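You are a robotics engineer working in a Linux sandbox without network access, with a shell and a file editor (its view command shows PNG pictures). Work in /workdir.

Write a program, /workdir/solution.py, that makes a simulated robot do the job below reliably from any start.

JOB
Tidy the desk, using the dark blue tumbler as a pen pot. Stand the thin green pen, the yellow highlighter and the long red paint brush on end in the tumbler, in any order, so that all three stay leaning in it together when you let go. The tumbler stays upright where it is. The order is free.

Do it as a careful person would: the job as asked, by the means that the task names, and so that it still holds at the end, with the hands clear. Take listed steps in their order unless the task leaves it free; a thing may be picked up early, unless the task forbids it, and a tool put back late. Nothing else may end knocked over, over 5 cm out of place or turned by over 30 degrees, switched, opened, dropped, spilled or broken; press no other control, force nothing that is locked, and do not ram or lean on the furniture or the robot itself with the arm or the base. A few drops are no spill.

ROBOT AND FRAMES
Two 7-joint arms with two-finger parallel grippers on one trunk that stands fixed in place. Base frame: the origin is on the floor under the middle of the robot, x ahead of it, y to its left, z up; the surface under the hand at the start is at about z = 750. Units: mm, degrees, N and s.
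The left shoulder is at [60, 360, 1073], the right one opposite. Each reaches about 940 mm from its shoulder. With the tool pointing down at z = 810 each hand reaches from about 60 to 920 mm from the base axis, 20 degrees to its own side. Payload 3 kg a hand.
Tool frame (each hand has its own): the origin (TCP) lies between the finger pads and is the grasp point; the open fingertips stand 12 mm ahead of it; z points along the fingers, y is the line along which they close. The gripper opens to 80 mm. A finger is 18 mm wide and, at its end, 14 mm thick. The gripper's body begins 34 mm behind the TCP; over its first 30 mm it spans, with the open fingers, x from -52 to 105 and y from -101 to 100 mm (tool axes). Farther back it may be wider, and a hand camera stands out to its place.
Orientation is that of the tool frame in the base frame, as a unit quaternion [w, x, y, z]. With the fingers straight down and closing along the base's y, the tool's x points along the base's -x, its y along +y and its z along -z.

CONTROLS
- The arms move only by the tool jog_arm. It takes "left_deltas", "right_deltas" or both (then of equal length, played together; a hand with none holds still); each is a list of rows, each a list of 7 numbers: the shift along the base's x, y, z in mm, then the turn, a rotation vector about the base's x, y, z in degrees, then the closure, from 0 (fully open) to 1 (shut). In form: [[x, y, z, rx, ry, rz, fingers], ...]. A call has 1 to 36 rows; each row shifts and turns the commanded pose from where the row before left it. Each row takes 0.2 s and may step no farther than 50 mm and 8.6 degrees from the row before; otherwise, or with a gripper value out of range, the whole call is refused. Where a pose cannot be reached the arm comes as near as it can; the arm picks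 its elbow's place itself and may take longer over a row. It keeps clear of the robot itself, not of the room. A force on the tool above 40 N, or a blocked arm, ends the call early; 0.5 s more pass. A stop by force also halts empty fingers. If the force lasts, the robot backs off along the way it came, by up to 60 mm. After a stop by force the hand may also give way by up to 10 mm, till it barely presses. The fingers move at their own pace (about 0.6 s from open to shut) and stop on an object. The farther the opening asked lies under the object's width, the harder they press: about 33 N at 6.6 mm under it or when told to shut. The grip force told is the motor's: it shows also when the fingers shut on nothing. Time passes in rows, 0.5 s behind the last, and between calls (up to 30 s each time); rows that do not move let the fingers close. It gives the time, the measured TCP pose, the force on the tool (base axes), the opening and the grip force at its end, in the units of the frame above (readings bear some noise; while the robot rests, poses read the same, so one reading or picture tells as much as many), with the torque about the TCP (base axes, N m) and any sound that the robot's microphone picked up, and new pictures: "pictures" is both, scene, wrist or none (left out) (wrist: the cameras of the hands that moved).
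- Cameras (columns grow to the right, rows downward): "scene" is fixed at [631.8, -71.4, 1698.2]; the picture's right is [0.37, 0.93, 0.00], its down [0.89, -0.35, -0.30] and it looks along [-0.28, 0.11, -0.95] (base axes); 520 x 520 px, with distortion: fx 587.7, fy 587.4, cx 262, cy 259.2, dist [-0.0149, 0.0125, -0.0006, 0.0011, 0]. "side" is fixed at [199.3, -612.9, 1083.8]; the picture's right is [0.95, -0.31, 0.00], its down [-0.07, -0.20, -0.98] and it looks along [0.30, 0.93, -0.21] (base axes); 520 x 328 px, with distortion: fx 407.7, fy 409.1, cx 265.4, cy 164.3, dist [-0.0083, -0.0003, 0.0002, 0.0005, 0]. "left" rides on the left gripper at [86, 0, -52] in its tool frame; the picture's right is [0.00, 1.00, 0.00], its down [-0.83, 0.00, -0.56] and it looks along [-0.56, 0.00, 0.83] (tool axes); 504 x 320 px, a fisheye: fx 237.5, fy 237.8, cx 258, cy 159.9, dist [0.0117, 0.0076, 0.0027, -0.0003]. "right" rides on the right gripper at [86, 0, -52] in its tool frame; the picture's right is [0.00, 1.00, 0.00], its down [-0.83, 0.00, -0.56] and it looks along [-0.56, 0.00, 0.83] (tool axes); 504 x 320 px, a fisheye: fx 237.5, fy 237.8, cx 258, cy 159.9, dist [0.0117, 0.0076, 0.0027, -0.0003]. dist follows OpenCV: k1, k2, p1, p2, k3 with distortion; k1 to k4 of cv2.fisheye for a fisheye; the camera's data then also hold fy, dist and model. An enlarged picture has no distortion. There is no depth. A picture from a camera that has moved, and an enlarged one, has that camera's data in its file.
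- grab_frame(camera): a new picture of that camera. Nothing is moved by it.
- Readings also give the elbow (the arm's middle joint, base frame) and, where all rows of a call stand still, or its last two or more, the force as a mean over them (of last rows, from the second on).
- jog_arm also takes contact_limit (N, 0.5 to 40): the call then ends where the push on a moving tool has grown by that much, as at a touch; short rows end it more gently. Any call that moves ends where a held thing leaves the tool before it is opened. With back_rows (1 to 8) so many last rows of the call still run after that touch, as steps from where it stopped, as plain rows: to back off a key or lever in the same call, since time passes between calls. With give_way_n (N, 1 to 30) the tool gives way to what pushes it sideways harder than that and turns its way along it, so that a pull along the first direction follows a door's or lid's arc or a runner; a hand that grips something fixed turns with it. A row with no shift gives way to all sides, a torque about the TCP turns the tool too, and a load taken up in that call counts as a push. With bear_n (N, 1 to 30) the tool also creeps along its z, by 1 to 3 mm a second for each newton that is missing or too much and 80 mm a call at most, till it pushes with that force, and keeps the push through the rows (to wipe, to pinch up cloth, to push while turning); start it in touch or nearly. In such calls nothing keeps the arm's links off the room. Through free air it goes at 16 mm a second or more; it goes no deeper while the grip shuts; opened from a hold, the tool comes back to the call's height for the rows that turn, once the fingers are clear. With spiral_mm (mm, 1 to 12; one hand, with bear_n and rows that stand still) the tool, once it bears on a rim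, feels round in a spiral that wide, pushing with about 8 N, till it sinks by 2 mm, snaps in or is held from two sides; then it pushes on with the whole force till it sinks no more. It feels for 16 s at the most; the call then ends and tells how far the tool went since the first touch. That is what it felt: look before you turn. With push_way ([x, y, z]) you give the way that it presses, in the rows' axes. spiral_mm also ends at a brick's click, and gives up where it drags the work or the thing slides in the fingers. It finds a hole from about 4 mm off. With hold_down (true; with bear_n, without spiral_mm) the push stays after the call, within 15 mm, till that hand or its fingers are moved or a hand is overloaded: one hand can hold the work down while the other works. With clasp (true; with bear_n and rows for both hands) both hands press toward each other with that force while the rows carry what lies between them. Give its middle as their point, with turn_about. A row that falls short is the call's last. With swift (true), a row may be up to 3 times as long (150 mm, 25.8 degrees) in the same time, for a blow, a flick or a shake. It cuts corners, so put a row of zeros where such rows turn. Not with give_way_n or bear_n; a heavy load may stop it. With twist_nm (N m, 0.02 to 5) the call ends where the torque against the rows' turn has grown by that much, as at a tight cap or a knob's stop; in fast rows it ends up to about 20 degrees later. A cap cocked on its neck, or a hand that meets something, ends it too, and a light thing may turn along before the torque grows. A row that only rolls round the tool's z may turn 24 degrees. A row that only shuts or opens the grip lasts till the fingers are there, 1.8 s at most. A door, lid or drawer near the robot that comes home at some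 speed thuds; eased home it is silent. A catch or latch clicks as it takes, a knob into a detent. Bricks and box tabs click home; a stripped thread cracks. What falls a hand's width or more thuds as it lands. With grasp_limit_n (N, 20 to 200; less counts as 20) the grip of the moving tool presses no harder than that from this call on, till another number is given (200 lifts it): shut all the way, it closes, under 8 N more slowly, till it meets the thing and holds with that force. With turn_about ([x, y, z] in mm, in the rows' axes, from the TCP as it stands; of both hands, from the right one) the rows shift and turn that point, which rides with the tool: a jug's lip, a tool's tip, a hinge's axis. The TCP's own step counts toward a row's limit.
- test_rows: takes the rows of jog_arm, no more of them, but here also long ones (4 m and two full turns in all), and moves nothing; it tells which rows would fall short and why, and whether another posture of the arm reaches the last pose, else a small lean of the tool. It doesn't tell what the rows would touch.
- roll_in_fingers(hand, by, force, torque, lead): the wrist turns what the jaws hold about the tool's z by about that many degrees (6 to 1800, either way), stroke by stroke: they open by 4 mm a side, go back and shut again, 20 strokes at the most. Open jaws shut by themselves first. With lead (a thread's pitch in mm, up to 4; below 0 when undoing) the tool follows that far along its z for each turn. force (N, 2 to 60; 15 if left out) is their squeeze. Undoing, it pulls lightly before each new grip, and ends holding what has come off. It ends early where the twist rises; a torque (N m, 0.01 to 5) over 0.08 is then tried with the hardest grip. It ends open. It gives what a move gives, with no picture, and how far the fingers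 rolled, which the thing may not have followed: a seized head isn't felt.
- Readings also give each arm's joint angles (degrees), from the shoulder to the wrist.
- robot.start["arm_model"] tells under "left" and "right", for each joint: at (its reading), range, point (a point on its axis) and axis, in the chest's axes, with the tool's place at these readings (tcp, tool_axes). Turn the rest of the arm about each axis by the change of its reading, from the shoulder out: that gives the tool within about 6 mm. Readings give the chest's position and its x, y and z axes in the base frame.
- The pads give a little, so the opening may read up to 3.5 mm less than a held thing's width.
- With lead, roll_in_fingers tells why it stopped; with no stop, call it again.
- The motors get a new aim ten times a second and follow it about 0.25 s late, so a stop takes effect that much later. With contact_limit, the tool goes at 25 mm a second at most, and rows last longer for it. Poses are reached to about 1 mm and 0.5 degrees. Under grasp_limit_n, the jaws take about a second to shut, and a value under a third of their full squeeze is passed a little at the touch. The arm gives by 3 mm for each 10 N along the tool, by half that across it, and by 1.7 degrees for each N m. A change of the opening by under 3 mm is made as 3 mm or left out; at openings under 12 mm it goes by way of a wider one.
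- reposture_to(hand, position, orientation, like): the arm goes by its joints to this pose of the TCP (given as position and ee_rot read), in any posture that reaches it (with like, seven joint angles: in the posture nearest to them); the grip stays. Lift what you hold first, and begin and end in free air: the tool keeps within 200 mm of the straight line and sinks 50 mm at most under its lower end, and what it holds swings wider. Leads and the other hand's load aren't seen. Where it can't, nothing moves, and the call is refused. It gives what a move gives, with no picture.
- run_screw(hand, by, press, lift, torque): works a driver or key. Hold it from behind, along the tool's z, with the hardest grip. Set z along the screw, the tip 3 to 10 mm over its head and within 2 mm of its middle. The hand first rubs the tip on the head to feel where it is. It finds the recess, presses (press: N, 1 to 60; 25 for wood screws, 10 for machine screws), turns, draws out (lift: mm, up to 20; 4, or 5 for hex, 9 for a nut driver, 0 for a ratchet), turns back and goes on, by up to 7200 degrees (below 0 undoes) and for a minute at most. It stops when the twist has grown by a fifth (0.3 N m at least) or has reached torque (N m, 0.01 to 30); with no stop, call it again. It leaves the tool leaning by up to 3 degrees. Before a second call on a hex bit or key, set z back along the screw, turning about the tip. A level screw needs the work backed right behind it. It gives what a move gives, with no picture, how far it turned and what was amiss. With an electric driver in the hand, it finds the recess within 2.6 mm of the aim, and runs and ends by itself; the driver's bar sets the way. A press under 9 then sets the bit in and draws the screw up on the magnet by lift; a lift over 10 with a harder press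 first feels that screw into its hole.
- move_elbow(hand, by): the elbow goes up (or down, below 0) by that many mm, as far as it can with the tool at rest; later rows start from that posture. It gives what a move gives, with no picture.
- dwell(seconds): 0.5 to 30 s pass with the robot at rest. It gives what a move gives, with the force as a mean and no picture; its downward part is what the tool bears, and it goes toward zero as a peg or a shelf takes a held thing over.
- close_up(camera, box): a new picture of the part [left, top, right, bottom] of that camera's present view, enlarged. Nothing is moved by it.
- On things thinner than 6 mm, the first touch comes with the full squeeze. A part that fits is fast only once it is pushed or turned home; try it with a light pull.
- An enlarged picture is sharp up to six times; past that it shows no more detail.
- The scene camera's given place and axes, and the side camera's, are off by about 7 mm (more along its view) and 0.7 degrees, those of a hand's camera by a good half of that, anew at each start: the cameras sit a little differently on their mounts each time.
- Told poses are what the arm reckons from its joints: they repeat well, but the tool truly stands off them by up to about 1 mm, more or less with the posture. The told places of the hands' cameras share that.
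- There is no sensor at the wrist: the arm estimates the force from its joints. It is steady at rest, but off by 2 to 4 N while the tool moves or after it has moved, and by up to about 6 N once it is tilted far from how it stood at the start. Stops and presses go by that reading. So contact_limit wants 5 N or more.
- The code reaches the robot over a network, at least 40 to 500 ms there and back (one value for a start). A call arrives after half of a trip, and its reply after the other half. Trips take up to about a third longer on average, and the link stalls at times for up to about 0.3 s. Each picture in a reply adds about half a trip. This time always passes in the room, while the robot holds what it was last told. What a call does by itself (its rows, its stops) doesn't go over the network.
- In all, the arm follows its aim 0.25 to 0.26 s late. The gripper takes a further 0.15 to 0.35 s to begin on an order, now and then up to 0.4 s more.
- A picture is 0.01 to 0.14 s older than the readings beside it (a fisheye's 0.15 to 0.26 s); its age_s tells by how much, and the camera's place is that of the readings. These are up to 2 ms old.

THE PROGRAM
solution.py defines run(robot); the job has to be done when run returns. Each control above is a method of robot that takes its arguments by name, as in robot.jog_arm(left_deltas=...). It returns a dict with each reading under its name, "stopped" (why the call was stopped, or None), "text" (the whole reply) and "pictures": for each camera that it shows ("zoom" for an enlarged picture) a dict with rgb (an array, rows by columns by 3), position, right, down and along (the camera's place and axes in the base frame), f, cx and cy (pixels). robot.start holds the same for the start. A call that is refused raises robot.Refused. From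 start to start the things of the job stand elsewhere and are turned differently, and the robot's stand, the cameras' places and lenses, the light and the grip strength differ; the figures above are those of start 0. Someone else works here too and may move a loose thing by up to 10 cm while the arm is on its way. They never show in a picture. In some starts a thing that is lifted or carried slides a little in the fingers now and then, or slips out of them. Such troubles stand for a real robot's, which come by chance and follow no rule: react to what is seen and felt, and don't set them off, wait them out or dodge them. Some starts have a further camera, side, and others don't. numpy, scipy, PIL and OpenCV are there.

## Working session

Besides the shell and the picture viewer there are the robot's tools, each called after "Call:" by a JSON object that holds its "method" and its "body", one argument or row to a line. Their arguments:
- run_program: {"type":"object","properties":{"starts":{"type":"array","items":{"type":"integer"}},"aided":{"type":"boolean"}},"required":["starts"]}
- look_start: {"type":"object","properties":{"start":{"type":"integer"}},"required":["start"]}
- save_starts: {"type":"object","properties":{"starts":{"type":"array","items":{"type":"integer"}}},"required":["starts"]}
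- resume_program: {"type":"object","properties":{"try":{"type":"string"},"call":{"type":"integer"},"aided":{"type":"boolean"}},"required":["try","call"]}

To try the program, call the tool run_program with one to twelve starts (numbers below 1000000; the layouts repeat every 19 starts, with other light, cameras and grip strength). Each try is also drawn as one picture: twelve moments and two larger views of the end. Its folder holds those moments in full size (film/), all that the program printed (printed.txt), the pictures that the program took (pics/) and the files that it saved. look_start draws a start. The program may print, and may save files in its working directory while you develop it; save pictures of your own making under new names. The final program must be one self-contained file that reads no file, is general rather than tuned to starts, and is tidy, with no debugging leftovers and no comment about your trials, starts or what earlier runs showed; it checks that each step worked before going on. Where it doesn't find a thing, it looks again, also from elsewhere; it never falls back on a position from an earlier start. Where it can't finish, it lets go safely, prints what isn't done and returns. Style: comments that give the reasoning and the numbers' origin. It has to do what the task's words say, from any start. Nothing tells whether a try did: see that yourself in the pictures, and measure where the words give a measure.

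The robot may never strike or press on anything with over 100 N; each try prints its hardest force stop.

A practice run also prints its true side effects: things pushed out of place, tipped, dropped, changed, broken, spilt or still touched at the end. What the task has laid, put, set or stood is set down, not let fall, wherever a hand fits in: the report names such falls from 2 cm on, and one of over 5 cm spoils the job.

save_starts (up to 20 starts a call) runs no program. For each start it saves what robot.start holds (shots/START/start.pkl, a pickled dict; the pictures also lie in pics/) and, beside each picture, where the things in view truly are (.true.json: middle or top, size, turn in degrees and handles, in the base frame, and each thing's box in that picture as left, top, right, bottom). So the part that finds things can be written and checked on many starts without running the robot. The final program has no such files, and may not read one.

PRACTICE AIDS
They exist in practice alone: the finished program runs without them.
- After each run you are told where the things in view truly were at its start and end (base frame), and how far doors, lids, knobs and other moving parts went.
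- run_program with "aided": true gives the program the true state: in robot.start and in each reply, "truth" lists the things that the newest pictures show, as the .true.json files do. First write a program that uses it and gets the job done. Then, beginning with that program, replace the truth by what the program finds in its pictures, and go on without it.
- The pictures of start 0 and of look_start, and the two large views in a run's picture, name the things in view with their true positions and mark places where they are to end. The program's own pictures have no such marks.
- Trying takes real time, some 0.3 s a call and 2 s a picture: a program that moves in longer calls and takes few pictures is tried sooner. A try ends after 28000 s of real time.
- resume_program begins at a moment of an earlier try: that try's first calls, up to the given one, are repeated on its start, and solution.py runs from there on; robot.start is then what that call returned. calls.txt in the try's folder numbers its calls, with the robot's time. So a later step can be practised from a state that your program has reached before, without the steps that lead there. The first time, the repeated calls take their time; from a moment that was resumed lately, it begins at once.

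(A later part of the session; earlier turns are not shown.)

Call:
{"method": "run_program", "body": {
  "starts": [1],
  "aided": true
}}

```text
start 1: the program ran to its end; ended at 466 s after 233 calls; force stops 0; side effects: none; picture: runs/007_start1/film.png
truly, at the start (base frame, mm): pen middle [459.0, -73.0, 755.0], turned -59.0 degrees; travel tumbler middle [554.0, 163.0, 808.0], turned 71.0 degrees; highlighter middle [350.0, 24.0, 758.0], turned -69.0 degrees; paint brush middle [367.0, 200.0, 756.0], turned 172.0 degrees; microphone middle [650.0, 497.0, 1174.0], turned to -0.0 degrees (shut -35.0, open 35.0); lower boom arm middle [650.0, -206.0, 1029.0], turned to -0.0 degrees (shut -25.0, open 20.0); upper boom arm middle [648.0, 82.0, 1251.0], turned to -0.0 degrees (shut -20.0, open 45.0); computer mouse middle [465.0, 412.0, 773.0], turned -82.0 degrees; black keyboard mute key middle [450.0, 572.0, 774.0], slid to -0.0 (shut 0.0, open 4.0); black keyboard number pad enter key middle [469.0, 572.0, 774.0], slid to -0.0 (shut 0.0, open 4.0); black keyboard calc key middle [488.0, 573.0, 774.0], slid to -0.0 (shut 0.0, open 4.0); black keyboard plus key middle [507.0, 573.0, 774.0], slid to -0.0 (shut 0.0, open 4.0); black keyboard number pad minus key middle [526.0, 574.0, 774.0], slid to -0.0 (shut 0.0, open 4.0); black keyboard rec key middle [545.0, 574.0, 774.0], slid to -0.0 (shut 0.0, open 4.0); black keyboard number pad dot key middle [449.0, 591.0, 774.0], slid to -0.0 (shut 0.0, open 4.0); black keyboard number pad three key middle [468.0, 591.0, 774.0], slid to -0.0 (shut 0.0, open 4.0)
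truly, at the end (base frame, mm): pen middle [562.0, 173.0, 817.0], turned 174.0 degrees; travel tumbler middle [554.0, 163.0, 808.0], turned 71.0 degrees; highlighter middle [566.0, 160.0, 814.0], turned -47.0 degrees; paint brush middle [544.0, 177.0, 839.0], turned 107.0 degrees; lower boom arm middle [650.0, -206.0, 1029.0], turned to -0.0 degrees (shut -25.0, open 20.0); microphone middle [650.0, 497.0, 1174.0], turned to -0.0 degrees (shut -35.0, open 35.0); mouse wheel middle [495.0, 416.0, 784.0], turned to 0.0 degrees (shut 0.0, open 360.0); computer mouse middle [465.0, 412.0, 773.0], turned -82.0 degrees; black keyboard mute key middle [450.0, 572.0, 774.0], slid to -0.0 (shut 0.0, open 4.0); black keyboard number pad enter key middle [469.0, 572.0, 774.0], slid to -0.0 (shut 0.0, open 4.0); black keyboard calc key middle [488.0, 573.0, 774.0], slid to -0.0 (shut 0.0, open 4.0); black keyboard number pad dot key middle [449.0, 591.0, 774.0], slid to -0.0 (shut 0.0, open 4.0); boom swivel middle [650.0, -215.0, 806.0], turned to -0.0 degrees (shut -20.0, open 75.0); black keyboard number pad three key middle [468.0, 591.0, 774.0], slid to -0.0 (shut 0.0, open 4.0); black keyboard plus key middle [507.0, 573.0, 774.0], slid to -0.0 (shut 0.0, open 4.0); black keyboard number pad six key middle [487.0, 592.0, 774.0], slid to -0.0 (shut 0.0, open 4.0)
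truly, parts that move: microphone turns from -35 (shut) to 35 (open) degrees: -0 at the start, -0 to -0 on the way, -0 at the end; lower boom arm turns from -25 (shut) to 20 (open) degrees: -0 at the start, -0 to -0 on the way, -0 at the end; upper boom arm turns from -20 (shut) to 45 (open) degrees: -0 at the start, -0 to -0 on the way, -0 at the end; black keyboard mute key slides from 0 (shut) to 4 (open) mm: -0 at the start, -0 to -0 on the way, -0 at the end; black keyboard number pad enter key slides from 0 (shut) to 4 (open) mm: -0 at the start, -0 to -0 on the way, -0 at the end; black keyboard calc key slides from 0 (shut) to 4 (open) mm: -0 at the start, -0 to -0 on the way, -0 at the end; black keyboard plus key slides from 0 (shut) to 4 (open) mm: -0 at the start, -0 to -0 on the way, -0 at the end; black keyboard number pad minus key slides from 0 (shut) to 4 (open) mm: -0 at the start, -0 to -0 on the way, -0 at the end
[97] paint brush: the paint brush is not where it was seen
[142] paint brush: stopped in row 4 (right hand): the held thing left the tool; 
[181] paint brush: the paint brush did not stay put in the fingers
[233] Done: all three stand in the tumbler.
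cpu 81.0
```

```bash
cd /workdir; ls; ls dev runs; wc -l dev/p*.py; cat dev/build.sh; cat dev/rec.py
```

```text
dev
m.png
m1.png
m2.png
m_left.png
m_right.png
m_scene.png
m_side.png
pics
runs
shots
solution.py
start0
tab.py
dev:
a1.py
a10.py
a11.py
a12.py
a13.py
a14.py
a15.py
a2.py
a3.py
a4.py
a5.py
a6.py
a7.py
a8.py
a9.py
base.py
build.sh
cam.py
e1.py
e2.py
e3.py
e4.py
kin.py
ld.py
mont.py
mounts.pkl
p1.py
p2.py
p2b.py
p3.py
p4.py
rec.py
show.py
sim.py
tw.py

runs:
002_start0
003_start10
004_start0
004_start1
004_start10
004_start11
004_start2
004_start3
004_start4
004_start5
004_start6
004_start7
004_start8
004_start9
005_start1
006_start0
006_start2
006_start3
006_start4
006_start5
006_start6
006_start7
006_start8
007_start1
  348 dev/p1.py
  131 dev/p2.py
  209 dev/p2b.py
  264 dev/p3.py
  309 dev/p4.py
 1261 total
#!/bin/bash
cd /workdir; cat dev/p1.py dev/p2.py dev/p2b.py dev/p3.py dev/p4.py > solution.py
[ "$1" = rec ] && cat dev/rec.py >> solution.py
python3 -c "import ast;ast.parse(open('solution.py').read())"; wc -l solution.py


# ======== development only: record all replies and the finders' calls
import pickle as _pk, time as _tm
_LOG=[]; _FINDS=[]
class _Rec:
    def __init__(s,r): s._r=r; s.start=r.start; s.Refused=r.Refused; _LOG.append(('start',{},r.start)); s.t=0
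    def __getattr__(s,n):
        f=getattr(s._r,n)
        def g(**k):
            rep=f(**k); _LOG.append((n,k,rep)); s.t=rep.get('time_s',s.t)
            for p in rep.get('pictures',{}).values(): p['call']=len(_LOG)-1
            if rep.get('stopped') and 'as much as was asked' not in rep['stopped'] and 'left the tool' not in rep['stopped']: print(f'   [{len(_LOG)-1} t={s.t}] {n}:',rep['stopped'])
            for l in rep['text'].split('\n'):
                if 'sound' in l or 'heard' in l: print(f'   [{len(_LOG)-1} t={s.t}]',l)
            return rep
        return g
def _plain(a):
    if isinstance(a,View): return ('view',a.picture['call'],np.packbits(a.hidden))
    if isinstance(a,Rod): return ('rod',a.kind.name,a.foot,a.top,a.head_down)
    if isinstance(a,Kind): return ('kind',a.name)
    if type(a) in(list,tuple): return [_plain(b) for b in a]
    return a
def _wrap(n):
    f=globals()[n]
    def g(*a):
        r=f(*a); _FINDS.append((n,len(_LOG)-1,_plain(a),_plain(r))); return r
    globals()[n]=g
for _n in('find_lying','find_held','find_standing','find_tumbler','find_post','calibrate','find_clutter'): _wrap(_n)
_run=run
_print=print
def print(*a): _print(f'[{len(_LOG)-1}]',*[str(x).replace('the commanded pose is now the measured one','') for x in a])
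def run(robot):
    r=_Rec(robot); t=_tm.process_time()
    try: _run(r)
    finally:
        _print('cpu',round(_tm.process_time()-t,1))
        for n,k,rep in _LOG:
            for p in rep.get('pictures',{}).values(): p['rgb']=cv2.imencode('.png',p['rgb'])[1] if p['rgb'].ndim==3 else p['rgb']
        _pk.dump(_LOG,open('log.pkl','wb')); _pk.dump(_FINDS,open('finds.pkl','wb'))
```

```bash
cd /workdir; cat dev/p1.py
```

```text
"""Stand a pen, a highlighter and a paint brush on end in a tumbler.

Each of the three (a "rod" below) is pinched near one end with the hand leaning back along it, so that a
turn of the wrist stands it up with the hand still above it. It is then lowered along a free line into the
tumbler until its foot touches the floor, and let go. One arm works at a time. The other waits at its home
pose, from where its camera watches the tumbler and how the rod sits in the fingers.

Units are mm, degrees and N. A pose is (x, y, z, yaw, roll, pitch): the TCP, and turns about z, x and y of a
hand that points straight down with its camera toward the robot. Yaw is not wrapped, so it also tells which
way round the wrist is wound.
"""
import functools
import itertools
from collections import namedtuple

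import cv2
import numpy as np
from scipy.optimize import least_squares, minimize
from scipy.spatial.transform import Rotation

# ---------------------------------------------------------------- sizes of the things and of the robot

DESK = 750.0                     # the desk's top, as the robot's description gives it
WORK_AREA = (230, 800, -330, 400)  # x and y range searched: the end of the desk that both arms reach

# The tumbler is a cone, 115 high, 79 across at the rim and 60 at the base; its floor lies 3 above the desk.
RIM, FLOOR = DESK + 115, DESK + 3
RIM_RADIUS, BASE_RADIUS, WALL = 39.5, 30.0, 2.5

# A rod runs from its tail to its head (the highlighter's cap, the pen's point, the brush's bristles).
# `bands` are its stretches of colour, (from, to, tone, weight) measured from the tail, its own paint first.
# `holds` are the ways to hold it, (head down?, distance from the foot to the pinch, cost): the pinch has to
# stay about at the rim, 112 over the floor, and leave some length beyond it. The pen goes in point down
# and the brush bristles up.
Kind = namedtuple("Kind", "name length radius bands holds")
HIGHLIGHTER = Kind("highlighter", 122, 8.5, ((7, 122, "yellow", 1), (0, 7, "white", 0.3)), ((True, 110, 0), (False, 110, 0)))
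PEN = Kind("pen", 142, 5.0, ((10, 92, "green", 1), (92, 125, "dark", 0.3)), ((True, 122, 0), (True, 114, 10)))
BRUSH = Kind("paint brush", 183, 6.0, ((0, 140, "red", 1), (160, 183, "yellow", 0.3)), ((False, 130, 0), (False, 150, 8)))
KINDS = (HIGHLIGHTER, PEN, BRUSH)  # shortest first: the fingers then stay above what is already in the tumbler

UP = np.array([0.0, 0.0, 1.0])
HAND_DOWN = np.diag([-1.0, 1.0, -1.0])
FULL_OPENING = 80.0
TOUCH = 7.0  # N; the force reading drifts by up to 4 while the arm moves

# Home: high beside the work area, short of the microphone boom, the camera looking across the desk.
HOME = {"left": np.array([385.0, 370, 1075, -66, 0, -10]), "right": np.array([385.0, -270, 1075, 66, 0, -10])}


class Trouble(Exception):
    """A step did not work, but may on another try; the message says what was seen or felt."""


class GivenUp(Exception):
    """There is no safe way to go on."""


# ---------------------------------------------------------------- geometry

def unit(v):
    return v / np.linalg.norm(v, axis=-1, keepdims=True)


def grid(*values):
    """All combinations of the values, one in each row."""
    return np.array(list(itertools.product(*values)), float)


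def ring(radius, count):
    angle = np.linspace(0, 2 * np.pi, count, endpoint=False)
    return radius * np.c_[np.cos(angle), np.sin(angle)]


def at_height(xy, z):
    xy = np.asarray(xy, float)
    return np.concatenate([xy, np.broadcast_to(z, xy.shape[:-1])[..., None]], axis=-1)


def tool_axes(pose):
    return Rotation.from_euler("ZXY", np.asarray(pose)[..., 3:], degrees=True).as_matrix() @ HAND_DOWN


def from_tool(poses, points):
    """Where points of the tool frame lie at each of the poses: an array of poses by points by 3."""
    poses = np.atleast_2d(poses)
    return poses[:, None, :3] + np.einsum("nab,mb->nma", tool_axes(poses), points)


def to_tool(pose, points):
    return (points - pose[:3]) @ tool_axes(pose)


def shifted(pose, shift):
    moved = np.array(pose, float)
    moved[..., :3] += shift
    return moved


def steps(waypoints, mm=28.0, degrees=6.0):
    """The poses after the first waypoint, in steps well within a row's limits (50 mm, 8.6 degrees)."""
    poses = []
    for a, b in zip(waypoints, waypoints[1:]):
        turn = np.hypot(np.abs(b - a)[3:5].sum(), b[5] - a[5])
        count = int(np.ceil(max(np.linalg.norm(b[:3] - a[:3]) / mm, turn / degrees, 1)))
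        poses.extend(np.linspace(a, b, count + 1)[1:])
    return np.array(poses)


def segment_distance(points, a, b):
    along = b - a
    share = np.clip((points - a) @ along / max(along @ along, 1e-9), 0, 1)
    return np.linalg.norm(points - a - share[..., None] * along, axis=-1)


def balls_at(centres, radius):
    """Rows of (x, y, z, radius): everything that moves is modelled as such balls."""
    centres = np.asarray(centres, float)
    return np.concatenate([centres, np.full(centres.shape[:-1] + (1,), float(radius))], axis=-1)


def hand_balls(opening):
    """The hand in its tool frame, as measured in pictures; fine at the fingers, which enter the tumbler."""
    gap = opening / 2
    pads = balls_at(grid((-6.5, 6.5), (gap + 3, gap + 11.5), (9, 1.5, -6)), 3)
    flare = balls_at([(x, gap + y, z) for x in (-5.5, 5.5) for y, z in ((13, -14), (18, -22), (21, -30))], 5)
    finger = np.vstack([pads, flare])
    return np.vstack([
        finger, finger * (1, -1, 1, 1),
        balls_at(grid((-13, 13), np.linspace(-93, 93, 14), (-43,)), 9),      # the body's front edges
        balls_at(grid((0,), np.linspace(-80, 80, 7), (-62, -94)), 25),       # the body
        balls_at(grid((-44,), (-9, 9), (-56, -67, -78)), 9),                 # the block on its back
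        balls_at([(95, 0, -68)], 23),                                        # the camera
        balls_at([(72, 0, -78), (55, 0, -86), (38, 0, -92)], 11),            # its stalk
        balls_at([(0, 0, -135)], 50),                                        # the last link
        balls_at([(45, 45, -130), (45, -45, -130), (62, 62, -130), (62, -62, -130)], 28),  # its handle, either side
    ])


class Rod(namedtuple("Rod", "kind foot top head_down")):
    """A rod's axis. `foot` is the end that goes down into the tumbler: the head if `head_down`, else the tail."""

    @property
    def middle(self):
        return (self.foot + self.top) / 2

    @property
    def way(self):
        return unit(self.top - self.foot)

    def with_foot(self, head_down):
        return self if head_down == self.head_down else Rod(self.kind, self.top, self.foot, head_down)

    def moved(self, shift):
        return self._replace(foot=self.foot + shift, top=self.top + shift)

    def apart(self, other):
        """How far the ends of two sightings of the rod lie apart."""
        other = other.with_foot(self.head_down)
        return max(np.linalg.norm(self.foot - other.foot), np.linalg.norm(self.top - other.top))

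    def balls(self):
        inset = self.kind.radius * self.way
        return balls_at(np.linspace(self.foot + inset, self.top - inset, 16), self.kind.radius)


class World:
    """What a moving arm has to keep clear of, as last seen."""

    def __init__(self):
        self.tumbler = None   # (x, y) of its axis
        self.lying = {}       # kind: Rod on the desk
        self.standing = {}    # kind: Rod in the tumbler
        self.post = None      # (x, y) of the microphone boom's post
        self.fixtures = []    # capsules (end, end, radius) round the boom and its neighbours
        self.clutter = []     # capsules round other things on the desk

    def gap(self, balls, without=None, hollow=False):
        """Least distance from each set of balls (..., n, 4) to the things; the desk's top is not counted."""
        centres = balls[..., :3]
        rods = [r for r in (*self.lying.values(), *self.standing.values()) if r.kind is not without]
        capsules = self.fixtures + self.clutter + [(r.foot + r.kind.radius * r.way, r.top - r.kind.radius / 2 * r.way,
                                                    r.kind.radius) for r in rods]
        distance = capsule_distance(balls, capsules)
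        if self.tumbler is not None:
            section = np.stack([np.linalg.norm(centres[..., :2] - self.tumbler, axis=-1), centres[..., 2]], axis=-1)
            rim = np.array([RIM_RADIUS - WALL / 2, RIM - WALL / 2])
            shell = segment_distance(section, np.array([BASE_RADIUS - WALL / 2, DESK]), rim) - WALL / 2
            if not hollow:
                shell = np.where(section[..., 0] < rim[0], section[..., 1] - RIM, shell)
            distance = np.minimum(distance, shell)
        return (distance - balls[..., 3]).min(axis=-1)


def capsule_distance(balls, capsules, reach=60.0):
    """Distance from the balls' centres to the nearest capsule; those far from all the balls are skipped."""
    centres = balls[..., :3]
    flat = centres.reshape(-1, 3)
    margin = balls[..., 3].max() + reach
    low, high = flat.min(axis=0) - margin, flat.max(axis=0) + margin
    distance = np.full(centres.shape[:-1], margin)
    for a, b, radius in capsules:
        if (np.minimum(a, b) - radius < high).all() and (np.maximum(a, b) + radius > low).all():
            distance = np.minimum(distance, segment_distance(centres, a, b) - radius)
    return distance


def fixtures_round(post):
    """Capsules round the microphone boom and the furniture by it, from the found foot of its post."""
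    parts = (
        ((0, 0, 0), (0, 25, 505), 32),           # the post
        ((0, 25, 505), (0, 556, 490), 40),       # the boom, across the desk
        ((0, 580, 480), (0, 740, 370), 95),      # the microphone in its mount
        ((0, 5, -8), (0, 5, -8), 72),            # the sock knotted round the post
        ((-75, 25, 28), (-95, -25, 5), 22),      # its end, over the desk's edge
        ((238, 261, 0), (238, 261, 260), 148),   # the speaker
        ((-215, 628, 5), (-155, 628, 5), 42),    # the mouse
        ((330, 450, 250), (330, 1100, 250), 150),  # the monitor
        ((190, -290, 0), (190, -290, 330), 240),   # the cat tree beside the desk
    )
    origin = at_height(post, DESK)
    return [(origin + a, origin + b, radius) for a, b, radius in parts]


# ---------------------------------------------------------------- an arm

class Arm:
    """One arm: its readings, a model of its joints, and its moves."""

    def __init__(self, robot, side):
        self.robot, self.side = robot, side
        model = robot.start["arm_model"][side]
        chest, origin = np.array(robot.start["chest axes"], float).T, np.array(robot.start["chest position"], float)
        self.zero, self.limits = np.radians(model["at"]), np.radians(model["range"])
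        self.points = np.array(model["point"]) @ chest.T + origin
        self.axes = unit(np.array(model["axis"]) @ chest.T)
        self.tcp, self.tool = chest @ model["tcp"] + origin, chest @ np.array(model["tool_axes"]).T
        self.cross = np.array([np.cross(np.eye(3), axis) for axis in self.axes])
        self.pose = np.zeros(6)
        self.closure = 0.0
        self.home_joints = None
        self.read(robot.start)

    def read(self, reply):
        w, x, y, z = reply[f"{self.side}_ee_rot"]
        turn = Rotation.from_quat([x, y, z, w]) * Rotation.from_matrix(HAND_DOWN)
        yaw, roll, pitch = turn.as_euler("ZXY", degrees=True)
        yaw += 360 * round((self.pose[3] - yaw) / 360)
        self.pose = np.array([*reply[f"{self.side}_position"], yaw, roll, pitch])
        self.joints = np.radians(reply[f"{self.side}_joint angles"])
        self.opening = reply[f"{self.side}_opening"]
        self.force = np.array(reply[f"{self.side}_force"], float)

    def chain(self, joints):
        """Each joint's point and axis, the TCP and the tool's axes at these joint angles."""
        change = (joints - self.zero)[:, None, None]
        turns = np.eye(3) + np.sin(change) * self.cross + (1 - np.cos(change)) * self.cross @ self.cross
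        turn, shift, points, axes = np.eye(3), np.zeros(3), [], []
        for point, axis, own in zip(self.points, self.axes, turns):
            points.append(turn @ point + shift)
            axes.append(turn @ axis)
            turn = turn @ own
            shift = points[-1] - turn @ point
        return np.array(points), np.array(axes), turn @ self.tcp + shift, turn @ self.tool

    def follow(self, joints, poses):
        """The joint angles along the poses, or None if a joint nears its end or the arm a dead point.

        jog_arm moves the joints as little as it can, so least-norm steps foretell its postures."""
        track = []
        for pose, wanted in zip(poses, tool_axes(poses)):
            before = joints
            for _ in range(2):
                points, axes, tcp, tool = self.chain(joints)
                error = np.r_[(pose[:3] - tcp) / 1000, cv2.Rodrigues(wanted @ tool.T)[0][:, 0]]
                jacobian = np.c_[np.cross(axes, tcp - points) / 1000, axes].T
                joints = joints + jacobian.T @ np.linalg.solve(jacobian @ jacobian.T + 1e-6 * np.eye(6), error)
            room = np.minimum(joints - self.limits[:, 0], self.limits[:, 1] - joints)
            room_before = np.minimum(before - self.limits[:, 0], self.limits[:, 1] - before)
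            if (room < np.minimum(np.radians(5), room_before - 0.01)).any() or np.abs(joints - before).max() > np.radians(18):
                return None
            track.append(joints)
        return np.array(track)

    def link_balls(self, joints):
        """Forearm and wrist. The elbow stays near the shoulder, where there is nothing to hit."""
        points, axes, tcp, tool = self.chain(joints)
        wrist, across = points[4], axes[5]
        back = axes[4] * np.sign(axes[4] @ (points[3] - wrist))
        forearm = [(*(wrist + b * back + side * across), r) for b, side, r in (
            (330, 0, 70), (230, 0, 80), (150, 60, 62), (150, -60, 62), (70, 75, 58), (70, -75, 58), (0, 75, 60),
            (0, -75, 60), (0, 0, 65))]
        head = [(*(tcp + z * tool[:, 2] + side * across), 56) for z, side in ((-245, 0), (-200, 25), (-200, -25))]
        return np.array(forearm + head)

    def column(self):
        """A capsule round the arm's base and shoulder."""
        return at_height(self.points[0, :2], DESK), self.points[0], 115

    def capsules(self):
        """The whole arm as it stands, as an obstacle for the other one."""
        points, _, tcp, tool = self.chain(self.joints)
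        body = tcp - 65 * tool[:, 2]
        return [self.column(), (points[0], points[3], 100), (points[3], points[4], 130),
                (tcp - 110 * tool[:, 2], tcp - 230 * tool[:, 2], 95),
                (body - 65 * tool[:, 1], body + 65 * tool[:, 1], 80), (body, body + 95 * tool[:, 0], 30)]

    def rows(self, poses):
        path = np.vstack([self.pose, poses])
        axes = tool_axes(path)
        turns = Rotation.from_matrix(axes[1:] @ axes[:-1].transpose(0, 2, 1)).as_rotvec(degrees=True)
        return np.c_[np.diff(path[:, :3], axis=0), turns, np.full(len(poses), self.closure)].tolist()

    def jog(self, poses, **options):
        """Run through the poses; gives the reason if the move was stopped."""
        for first in range(0, len(poses), 36):
            part = poses[first:first + 36]
            reply = self.robot.jog_arm(**{f"{self.side}_deltas": self.rows(part)}, **options)
            self.pose[3] = (self.pose[3] + part[-1, 3]) / 2 if reply["stopped"] else part[-1, 3]
            self.read(reply)
            if reply["stopped"]:
                return reply["stopped"]
        return None

    def move(self, *waypoints, **pace):
        """Go through the waypoints in free air and make sure of having arrived."""
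        stopped = self.jog(steps([self.pose, *waypoints], **pace))
        if stopped:
            raise Trouble(stopped)
        miss = np.abs(self.pose - waypoints[-1])
        if miss[:3].max() > 5 or miss[3:].max() > 3:
            raise Trouble(f"the {self.side} hand fell short of its aim")

    def feel(self, goal, mm):
        """Go slowly toward `goal` in rows of `mm`; tells whether a touch ended the move."""
        stopped = self.jog(steps([self.pose, goal], mm=mm), contact_limit=TOUCH)
        if stopped and self.closure == 1 and "left the tool" in stopped:
            raise Trouble(stopped)
        return bool(stopped)

    def set_down(self, goal, way):
        """Go down against `way` till a touch, expected at `goal`, and ease off; the last bit is felt in short rows."""
        touched = self.feel(shifted(goal, 9 * way), 5) or self.feel(shifted(goal, -5 * way), 0.8)
        if touched:
            self.move(shifted(self.pose, way))

    def set_jaws(self, opening):
        self.closure = 1 - opening / FULL_OPENING
        self.jog(self.pose[None])
```

```bash
cd /workdir; cat dev/p2.py dev/p2b.py
```

```text
# ---------------------------------------------------------------- pictures

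class View:
    """A picture and its camera. `mount` corrects the told camera: a shift (mm) and a turn (degrees) in its own axes."""

    def __init__(self, camera, picture, mount=np.zeros(6)):
        self.camera, self.picture = camera, picture
        self.rgb = picture["rgb"]
        self.correct(mount)
        self.focal = np.array([picture["f"], picture.get("fy", picture["f"])])
        self.fisheye = picture.get("model") == "fisheye"
        self.centre = np.array([picture["cx"], picture["cy"]]) - 0.5 * self.fisheye  # told from the first pixel's corner
        self.hidden = np.zeros(self.rgb.shape[:2], np.uint8)

    def correct(self, mount):
        told = Rotation.from_matrix(np.array([self.picture[axis] for axis in ("right", "down", "along")], float).T)
        self.origin = self.picture["position"] + told.apply(mount[:3])
        self.axes = (told * Rotation.from_rotvec(mount[3:], degrees=True)).as_matrix()

    def hide(self, balls):
        """Mark what these balls (a hand) cover, so that it counts neither for nor against a thing."""
        sight = balls[:, :3] - self.origin
        balls = balls[unit(sight) @ self.axes[:, 2] > 0.2]
        across = unit(np.cross(balls[:, :3] - self.origin, self.axes[:, 2] + 1e-3))
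        centres = self.pixels(balls[:, :3])
        radii = np.linalg.norm(self.pixels(balls[:, :3] + across * balls[:, 3:]) - centres, axis=-1)
        for centre, radius in zip(centres, radii):
            cv2.circle(self.hidden, tuple(int(c) for c in centre), int(radius), 1, -1)
        self.hidden = cv2.morphologyEx(self.hidden, cv2.MORPH_CLOSE, np.ones((15, 15), np.uint8))

    def tones(self):
        """How much each pixel looks like each colour, from about 0 (the desk's wood) to 1.

        Ratios of the channels don't change with the exposure. As logarithms of (red/green, blue/green), wood is
        (0.15, -0.1), the highlighter (0.15, -0.75), the pen (-0.35, -0.4), the brush (0.7, -0.05) and the tumbler
        (-0.2, 0.35); against the light all are paler."""
        red, green, blue = np.log(self.rgb.astype(np.float32) + 8).transpose(2, 0, 1)
        u, v = red - green, blue - green
        tones = {"yellow": (-v - 0.15 + np.minimum(u, 0)) / 0.55,
                 "green": (0.03 - np.maximum(u, v)) / 0.3,
                 "red": (u - 0.1 + np.minimum(v, 0)) / 0.45,
                 "blue": (v - u + 0.25) / 0.6,
                 "white": (blue - 3.6) / 1.5 - 2 * np.abs(u - v),
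                 "dark": (5.2 - (red + green + blue) / 3) / 1.3}
        return {name: np.where(self.hidden, np.nan, np.clip(tone, 0, 1.4)) for name, tone in tones.items()}

    def pixels(self, points):
        local = (points - self.origin) @ self.axes
        off_axis = np.hypot(local[..., 0], local[..., 1]) + 1e-9
        angle = np.arctan2(off_axis, local[..., 2])
        if self.fisheye:
            radius = angle * np.polyval([*self.picture["dist"][::-1], 1], angle ** 2)
        else:  # only enlarged pictures, which have no distortion
            radius = np.tan(np.minimum(angle, 1.5))
        return local[..., :2] * (radius / off_axis)[..., None] * self.focal + self.centre

    def sample(self, image, points):
        """The image's values where the points show; NaN outside the picture."""
        where = self.pixels(points).astype(np.float32)
        values = cv2.remap(image, where.reshape(len(where), -1, 2), None, cv2.INTER_LINEAR, borderValue=(np.nan,) * 4)
        return values.reshape(where.shape[:-1] + image.shape[2:])

    def tone(self, name, points):
        return self.sample(self.tones[name], points)

    def on_level(self, seen_as, told_view, z):
        """Where the sight lines that `told_view` takes to these points truly meet the height z."""
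        rays = (seen_as - told_view.origin) @ told_view.axes @ self.axes.T
        return self.origin + rays * ((z - self.origin[2]) / rays[:, 2])[:, None]


def desk_points(z, step=1.0):
    x0, x1, y0, y1 = WORK_AREA
    return at_height(np.stack(np.meshgrid(np.arange(x0, x1, step), np.arange(y0, y1, step), indexing="ij"), axis=-1), z)


def desk_grain(view):
    """The wood's grain as a map of the desk (1 mm a pixel), and where that map is usable."""
    points = desk_points(DESK)
    rgb = view.sample(view.rgb.astype(np.float32), points)
    red, blue = rgb[..., 0], rgb[..., 2]
    steep = unit(view.origin - points)[..., 2] > 0.45
    wood = steep & (red > 30) & (red < 250) & (red > blue) & (red < 2 * blue)
    light = np.log(np.nan_to_num(rgb.mean(axis=-1), nan=100) + 10)
    return cv2.GaussianBlur(light, (0, 0), 1.2) - cv2.GaussianBlur(light, (0, 0), 6), wood


def grain_matches(first, second, reach):
    """Pairs of desk points at which two grain maps show the same patch of wood."""
    (grain_a, wood_a), (grain_b, wood_b) = first, second
    half, pairs = 20, []
    usable = cv2.blur((wood_a & wood_b).astype(np.float32), (2 * half + 9,) * 2) > 0.97
    edge = half + reach
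    for i, j in itertools.product(range(edge, usable.shape[0] - edge, 25), range(edge, usable.shape[1] - edge, 25)):
        if not usable[i, j]:
            continue
        fit = cv2.matchTemplate(grain_b[i - edge:i + edge + 1, j - edge:j + edge + 1],
                                grain_a[i - half:i + half + 1, j - half:j + half + 1], cv2.TM_CCOEFF_NORMED)
        u, v = np.unravel_index(fit.argmax(), fit.shape)
        if fit[u, v] > 0.65 and 0 < u < 2 * reach and 0 < v < 2 * reach:
            fine = [(line[0] - line[2]) / (2 * (line[0] - 2 * line[1] + line[2]) - 1e-9)  # the top of a parabola
                    for line in (fit[u - 1:u + 2, v], fit[u, v - 1:v + 2])]
            pairs.append(((i, j), (i + u - reach + fine[0], j + v - reach + fine[1])))
    return at_height(np.reshape(pairs, (-1, 2, 2)) + (WORK_AREA[0], WORK_AREA[2]), DESK)


def calibrate(views):
    """The hand cameras' mount errors (some 4 mm and 0.4 degrees), from the wood grain seen from several sides."""
    prior = np.tile([4, 4, 4, 0.5, 0.5, 0.5], 2)
    errors = np.zeros(12)

    def corrected(values):
        return [View(v.camera, v.picture, values[:6] if v.camera == "left" else values[6:]) for v in views]

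    for reach in (18, 5):
        used = corrected(errors)
        grains = [desk_grain(view) for view in used]
        matches = [(a, b, grain_matches(grains[a], grains[b], reach)) for a, b in itertools.combinations(range(len(used)), 2)]

        def misfit(values):
            now = corrected(values)
            apart = [now[a].on_level(pairs[:, 0], used[a], DESK) - now[b].on_level(pairs[:, 1], used[b], DESK)
                     for a, b, pairs in matches]
            return np.r_[np.vstack(apart)[:, :2].ravel(), values / prior]

        errors = least_squares(misfit, errors, loss="soft_l1").x
        errors = least_squares(misfit, errors, loss="cauchy", f_scale=0.7).x
    return {"left": errors[:6], "right": errors[6:]}


# ---------------------------------------------------------------- finding things
#
# Each thing is found by laying its known shape over the pictures at many places and scoring the contrast
# between the shape's inside and what lies just outside it.

def known_mean(values, axis):
    """The mean of the values that are not NaN; 0 where there are none."""
    return np.nansum(values, axis=axis) / np.maximum(np.isfinite(values).sum(axis=axis), 1)


def climb(score, start, step):
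    """Search round `start` in ever finer steps: the best parameters and their score."""
    offsets = grid(*[(0, -1, 1, -2, 2)] * len(start)) * step
    for scale in (1, 1 / 2, 1 / 4, 1 / 8):
        trials = start + offsets * scale
        scores = score(trials)
        start = trials[scores.argmax()]
    return start, scores.max()


def band_contrast(view, tone, points, ways, radius):
    """At points on the axes of rods (rods by points by 3): by how much the rod's tone passes that on its two sides."""
    across = unit(np.cross(ways[:, None], points - view.origin))
    near, far = 1.25 * radius + 1, 1.25 * radius + 4
    offsets = np.array([-far, -near, -0.7 * radius, 0, 0.7 * radius, near, far])
    values = view.tone(tone, points[:, :, None] + offsets[:, None] * across[:, :, None])
    sides = values[..., :2].mean(axis=-1), values[..., 5:].mean(axis=-1)
    return values[..., 2:5].mean(axis=-1) - (np.fmax(*sides) + known_mean(np.stack(sides), 0)) / 2


def rod_score(views, kind, tails, ways):
    """How well rods with these tails and directions fit the views: about 1 for a clear sight, 0 for none."""
    total = 0
    for view, band in itertools.product(views, kind.bands):
        begin, end, tone, weight = band
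        inside = np.linspace(begin + 1, end - 1, max((end - begin) // 3, 3))
        beyond = np.r_[begin - np.arange(1, 14, 3), end + np.arange(1, 14, 3)] if band is kind.bands[0] else []
        points = tails[:, None] + np.r_[inside, beyond][:, None] * ways[:, None]
        contrast = np.nan_to_num(band_contrast(view, tone, points, ways, kind.radius))
        overrun = np.maximum(contrast[:, len(inside):], 0).sum(axis=1)  # the paint has to stop at its ends
        total = total + weight * (contrast[:, :len(inside)].sum(axis=1) - overrun) / len(inside)
    return total / len(views)


def level_way(degrees):
    return at_height(np.stack([np.cos(np.radians(degrees)), np.sin(np.radians(degrees))], axis=-1), 0)


def lying_candidates(views, kind, count=3):
    """Middles and directions of the likeliest bars of the rod's paint on a map of the desk (2 mm a pixel)."""
    begin, end, tone, _ = kind.bands[0]
    points = desk_points(DESK + kind.radius, 2.0)
    seen = known_mean(np.array([view.tone(tone, points) for view in views]), 0).astype(np.float32)
    x, y = np.mgrid[-80:81:2, -80:81:2]
    angles, responses = np.arange(0, 180, 7.5), []
    for way in level_way(angles):
        along, across = x * way[0] + y * way[1], y * way[0] - x * way[1]
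        bars = [(np.abs(along) < (end - begin) / 2) & (np.abs(across - side * (2 * kind.radius + 5)) < 4) for side in (-1, 0, 1)]
        left, middle, right = (cv2.filter2D(seen, -1, np.float32(bar / bar.sum())) for bar in bars)
        responses.append(middle - np.maximum(left, right))
    responses = np.array(responses)
    for _ in range(count):
        k, i, j = np.unravel_index(responses.argmax(), responses.shape)
        yield points[i, j], angles[k]
        responses[:, max(i - 20, 0):i + 21, max(j - 20, 0):j + 21] = 0


def find_lying(views, kind):
    """The best fit of the rod lying on the desk, and its score."""
    paint_middle = sum(kind.bands[0][:2]) / 2
    best, most = None, -np.inf
    for (centre, angle), flip in itertools.product(lying_candidates(views, kind), (0, 180)):
        def place(trials):
            ways = level_way(angle + flip + trials[:, 2])
            return centre + (trials[:, :1] - paint_middle) * ways + trials[:, 1:2] * np.cross(UP, ways), ways

        values, score = climb(lambda trials: rod_score(views, kind, *place(trials)), np.zeros(3), (6, 2, 2))
        if score > most:
            (tail,), (way,) = place(values[None])
            best, most = Rod(kind, tail, tail + kind.length * way, False), score
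    return best, most


def find_held(view, pose, held):
    """The rod in the hand at `pose`, seen from the side, and its score.

    The pads keep it in the tool's x-z plane, in which it can slide along itself, creep across and pivot."""
    kind = held.kind
    reach = -held.foot @ held.way
    pinch, tilt = held.foot + reach * held.way, np.arctan2(held.way[2], held.way[0])

    def place(trials):
        angle = tilt + np.radians(trials[:, 2])
        ways = np.c_[np.cos(angle), 0 * angle, np.sin(angle)]
        feet = pinch + (trials[:, :1] - reach) * ways + trials[:, 1:2] * np.cross((0, 1, 0), ways)
        return feet, feet + kind.length * ways

    def score(trials):
        feet, tops = (from_tool(pose, ends)[0] for ends in place(trials))
        tails, heads = (tops, feet) if held.head_down else (feet, tops)
        return rod_score([view], kind, tails, unit(heads - tails)) - 0.003 * np.abs(trials[:, 1])

    trials = grid(np.arange(-36, 37, 6), (-4, 0, 4), np.arange(-60, 61, 2.5))
    values, most = climb(score, trials[score(trials).argmax()], (3, 1.5, 1.2))
    (foot,), (top,) = place(values[None])
    return Rod(kind, foot, top, held.head_down), most


def tumbler_score(views, centres, offset):
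    """The contrast in blue across the tumbler's outline, `offset` mm to either side, for each place of its axis."""
    flare = (RIM_RADIUS - BASE_RADIUS) / (RIM - DESK)
    share = np.linspace(0.06, 0.94, 8)
    total = 0
    for view in views:
        toward = view.origin[:2] - centres
        # The sides show where the sight lines graze the cone; between them, the base's near arc and the rim's far one.
        graze = np.arccos(np.clip((BASE_RADIUS + flare * (view.origin[2] - DESK)) / np.linalg.norm(toward, axis=1), -1, 1))[:, None]
        angle = np.arctan2(toward[:, 1], toward[:, 0])[:, None] + np.hstack(
            [graze * (2 * share - 1), np.pi + (np.pi - graze) * (2 * share - 1), graze + 0 * share, -graze + 0 * share])
        height = np.r_[0 * share, 1 + 0 * share, share, share][:, None] * (RIM - DESK)
        outward = level_way(np.degrees(angle))
        points = at_height(centres, DESK)[:, None] + outward * (BASE_RADIUS - 1 + flare * height) + height * UP
        tangents = np.where(np.arange(32)[:, None] < 16, np.cross(UP, outward), UP + flare * outward)
        normals = unit(np.cross(tangents, points - view.origin))
        normals *= np.sign(np.sum(normals * (points - at_height(centres, (RIM + DESK) / 2)[:, None]), axis=-1, keepdims=True))
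        contrast = 0
        for tone, weight in (("blue", 0.7), ("dark", 0.3)):
            contrast = contrast + weight * (view.tone(tone, points - offset * normals) - view.tone(tone, points + offset * normals))
        total = total + np.nan_to_num(contrast).mean(axis=1)
    return total / len(views)


def find_tumbler(views, near=None):
    """The best place for the upright tumbler's axis, anywhere or within someone's 10 cm of `near`, and its score."""
    trials = desk_points(0, 7.0)[..., :2].reshape(-1, 2)
    if near is not None:
        trials = trials[np.linalg.norm(trials - near, axis=1) < 125]
    scores = tumbler_score(views, trials, 6)
    start, _ = climb(lambda centres: tumbler_score(views, centres, 3.5), trials[scores.argmax()], (3, 3))
    centre, _ = climb(lambda centres: tumbler_score(views, centres, 2), start, (1, 1))
    return centre, tumbler_score(views, centre[None], 4)[0]


def find_post(views):
    """The foot of the microphone boom's dark post, with a white sock knotted round it 28 mm over the desk, and its score."""
    def score(centres):
        axis = at_height(centres, DESK + 28)[:, None]
        sock, post = axis + at_height(ring(45, 16), 0), axis + np.outer(np.arange(0, 200, 20), (0, 0.05, 1))
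        return np.mean([np.nan_to_num(view.tone("white", sock) - 0.4).mean(axis=1)
                        + np.nan_to_num(view.tone("dark", post) - 0.7).mean(axis=1) for view in views], axis=0)

    trials = desk_points(0, 8.0)[..., :2].reshape(-1, 2)
    return climb(score, trials[score(trials).argmax()], (4, 4))


def find_standing(views, kind, tumbler, before=None):
    """The rod standing in the tumbler, and about how many mm of it the views show between them.

    Only its upper part shows, which tells little of where its foot is: that is drawn to where it was `before`."""
    def place(trials):
        feet = at_height(tumbler + trials[:, :2], FLOOR)
        return feet, unit(at_height(tumbler + trials[:, 2:], RIM) - feet)

    def score(trials, head_down):
        feet, ways = place(trials)
        total = 0
        for view, band in itertools.product(views, kind.bands):
            begin, end, tone, weight = band
            inside = np.arange(begin + 1, end, 2.5)
            along = np.r_[inside, begin - np.array([1, 3.5, 6]), end + np.array([1, 3.5, 6])]
            height = kind.length - along if head_down else along
            own, height = (np.arange(len(along)) < len(inside))[height > 50], height[height > 50]
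            if not own.any():
                continue
            points = feet[:, None] + height[:, None] * ways[:, None]
            sight = view.origin - points
            at_rim = points[..., :2] + sight[..., :2] * ((RIM - points[..., 2]) / sight[..., 2])[..., None]
            shows = (points[..., 2] > RIM) | (np.linalg.norm(at_rim - tumbler, axis=-1) < RIM_RADIUS - 4)
            contrast = band_contrast(view, tone, points, ways, kind.radius)
            gain = np.where(own, contrast - 0.15, -np.maximum(contrast, 0) * (band is kind.bands[0]))
            total = total + 2.5 * min(2 * weight, 1) * np.nansum(gain * shows, axis=1)
        outside = (shortfall(BASE_RADIUS - WALL / 2 - kind.radius, np.linalg.norm(trials[:, :2], axis=1))
                   + shortfall(RIM_RADIUS - kind.radius, np.linalg.norm(trials[:, 2:], axis=1)))
        drawn = np.linalg.norm(feet - before.foot, axis=1) if before else 0
        return total - 3 * outside - 0.2 * drawn

    bottoms = np.vstack([ring(0, 1), ring(17, 8)])
    mouths = np.vstack([ring(radius, int(1.5 * radius) + 1) for radius in range(0, 33, 4)])
    trials = np.array([(*bottom, *mouth) for bottom in bottoms for mouth in mouths])
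    fits = []
    for head_down in (before.head_down,) if before else (False, True):
        values, most = climb(lambda t: score(t, head_down), trials[score(trials, head_down).argmax()], (4, 4, 1.5, 1.5))
        (foot,), (way,) = place(values[None])
        fits.append((Rod(kind, foot, foot + kind.length * way, head_down), most))
    return max(fits, key=lambda fit: fit[1])


def find_clutter(views):
    """Capsules over the wallet, 14 high: whatever is red and much too broad for the brush."""
    points = desk_points(DESK + 7, 2.0)
    red = np.any([view.tone("red", points) > 0.35 for view in views], axis=0).astype(np.uint8)
    red = cv2.morphologyEx(red, cv2.MORPH_OPEN, cv2.getStructuringElement(cv2.MORPH_ELLIPSE, (21, 21)))
    capsules = []
    for outline in cv2.findContours(red, cv2.RETR_EXTERNAL, cv2.CHAIN_APPROX_SIMPLE)[0]:
        a, b, c, d = at_height(2 * cv2.boxPoints(cv2.minAreaRect(outline))[:, ::-1] + points[0, 0, :2], DESK + 7)
        capsules += [(a + share * (d - a), b + share * (c - b), 8) for share in np.linspace(0, 1, 8)]
    return capsules
```

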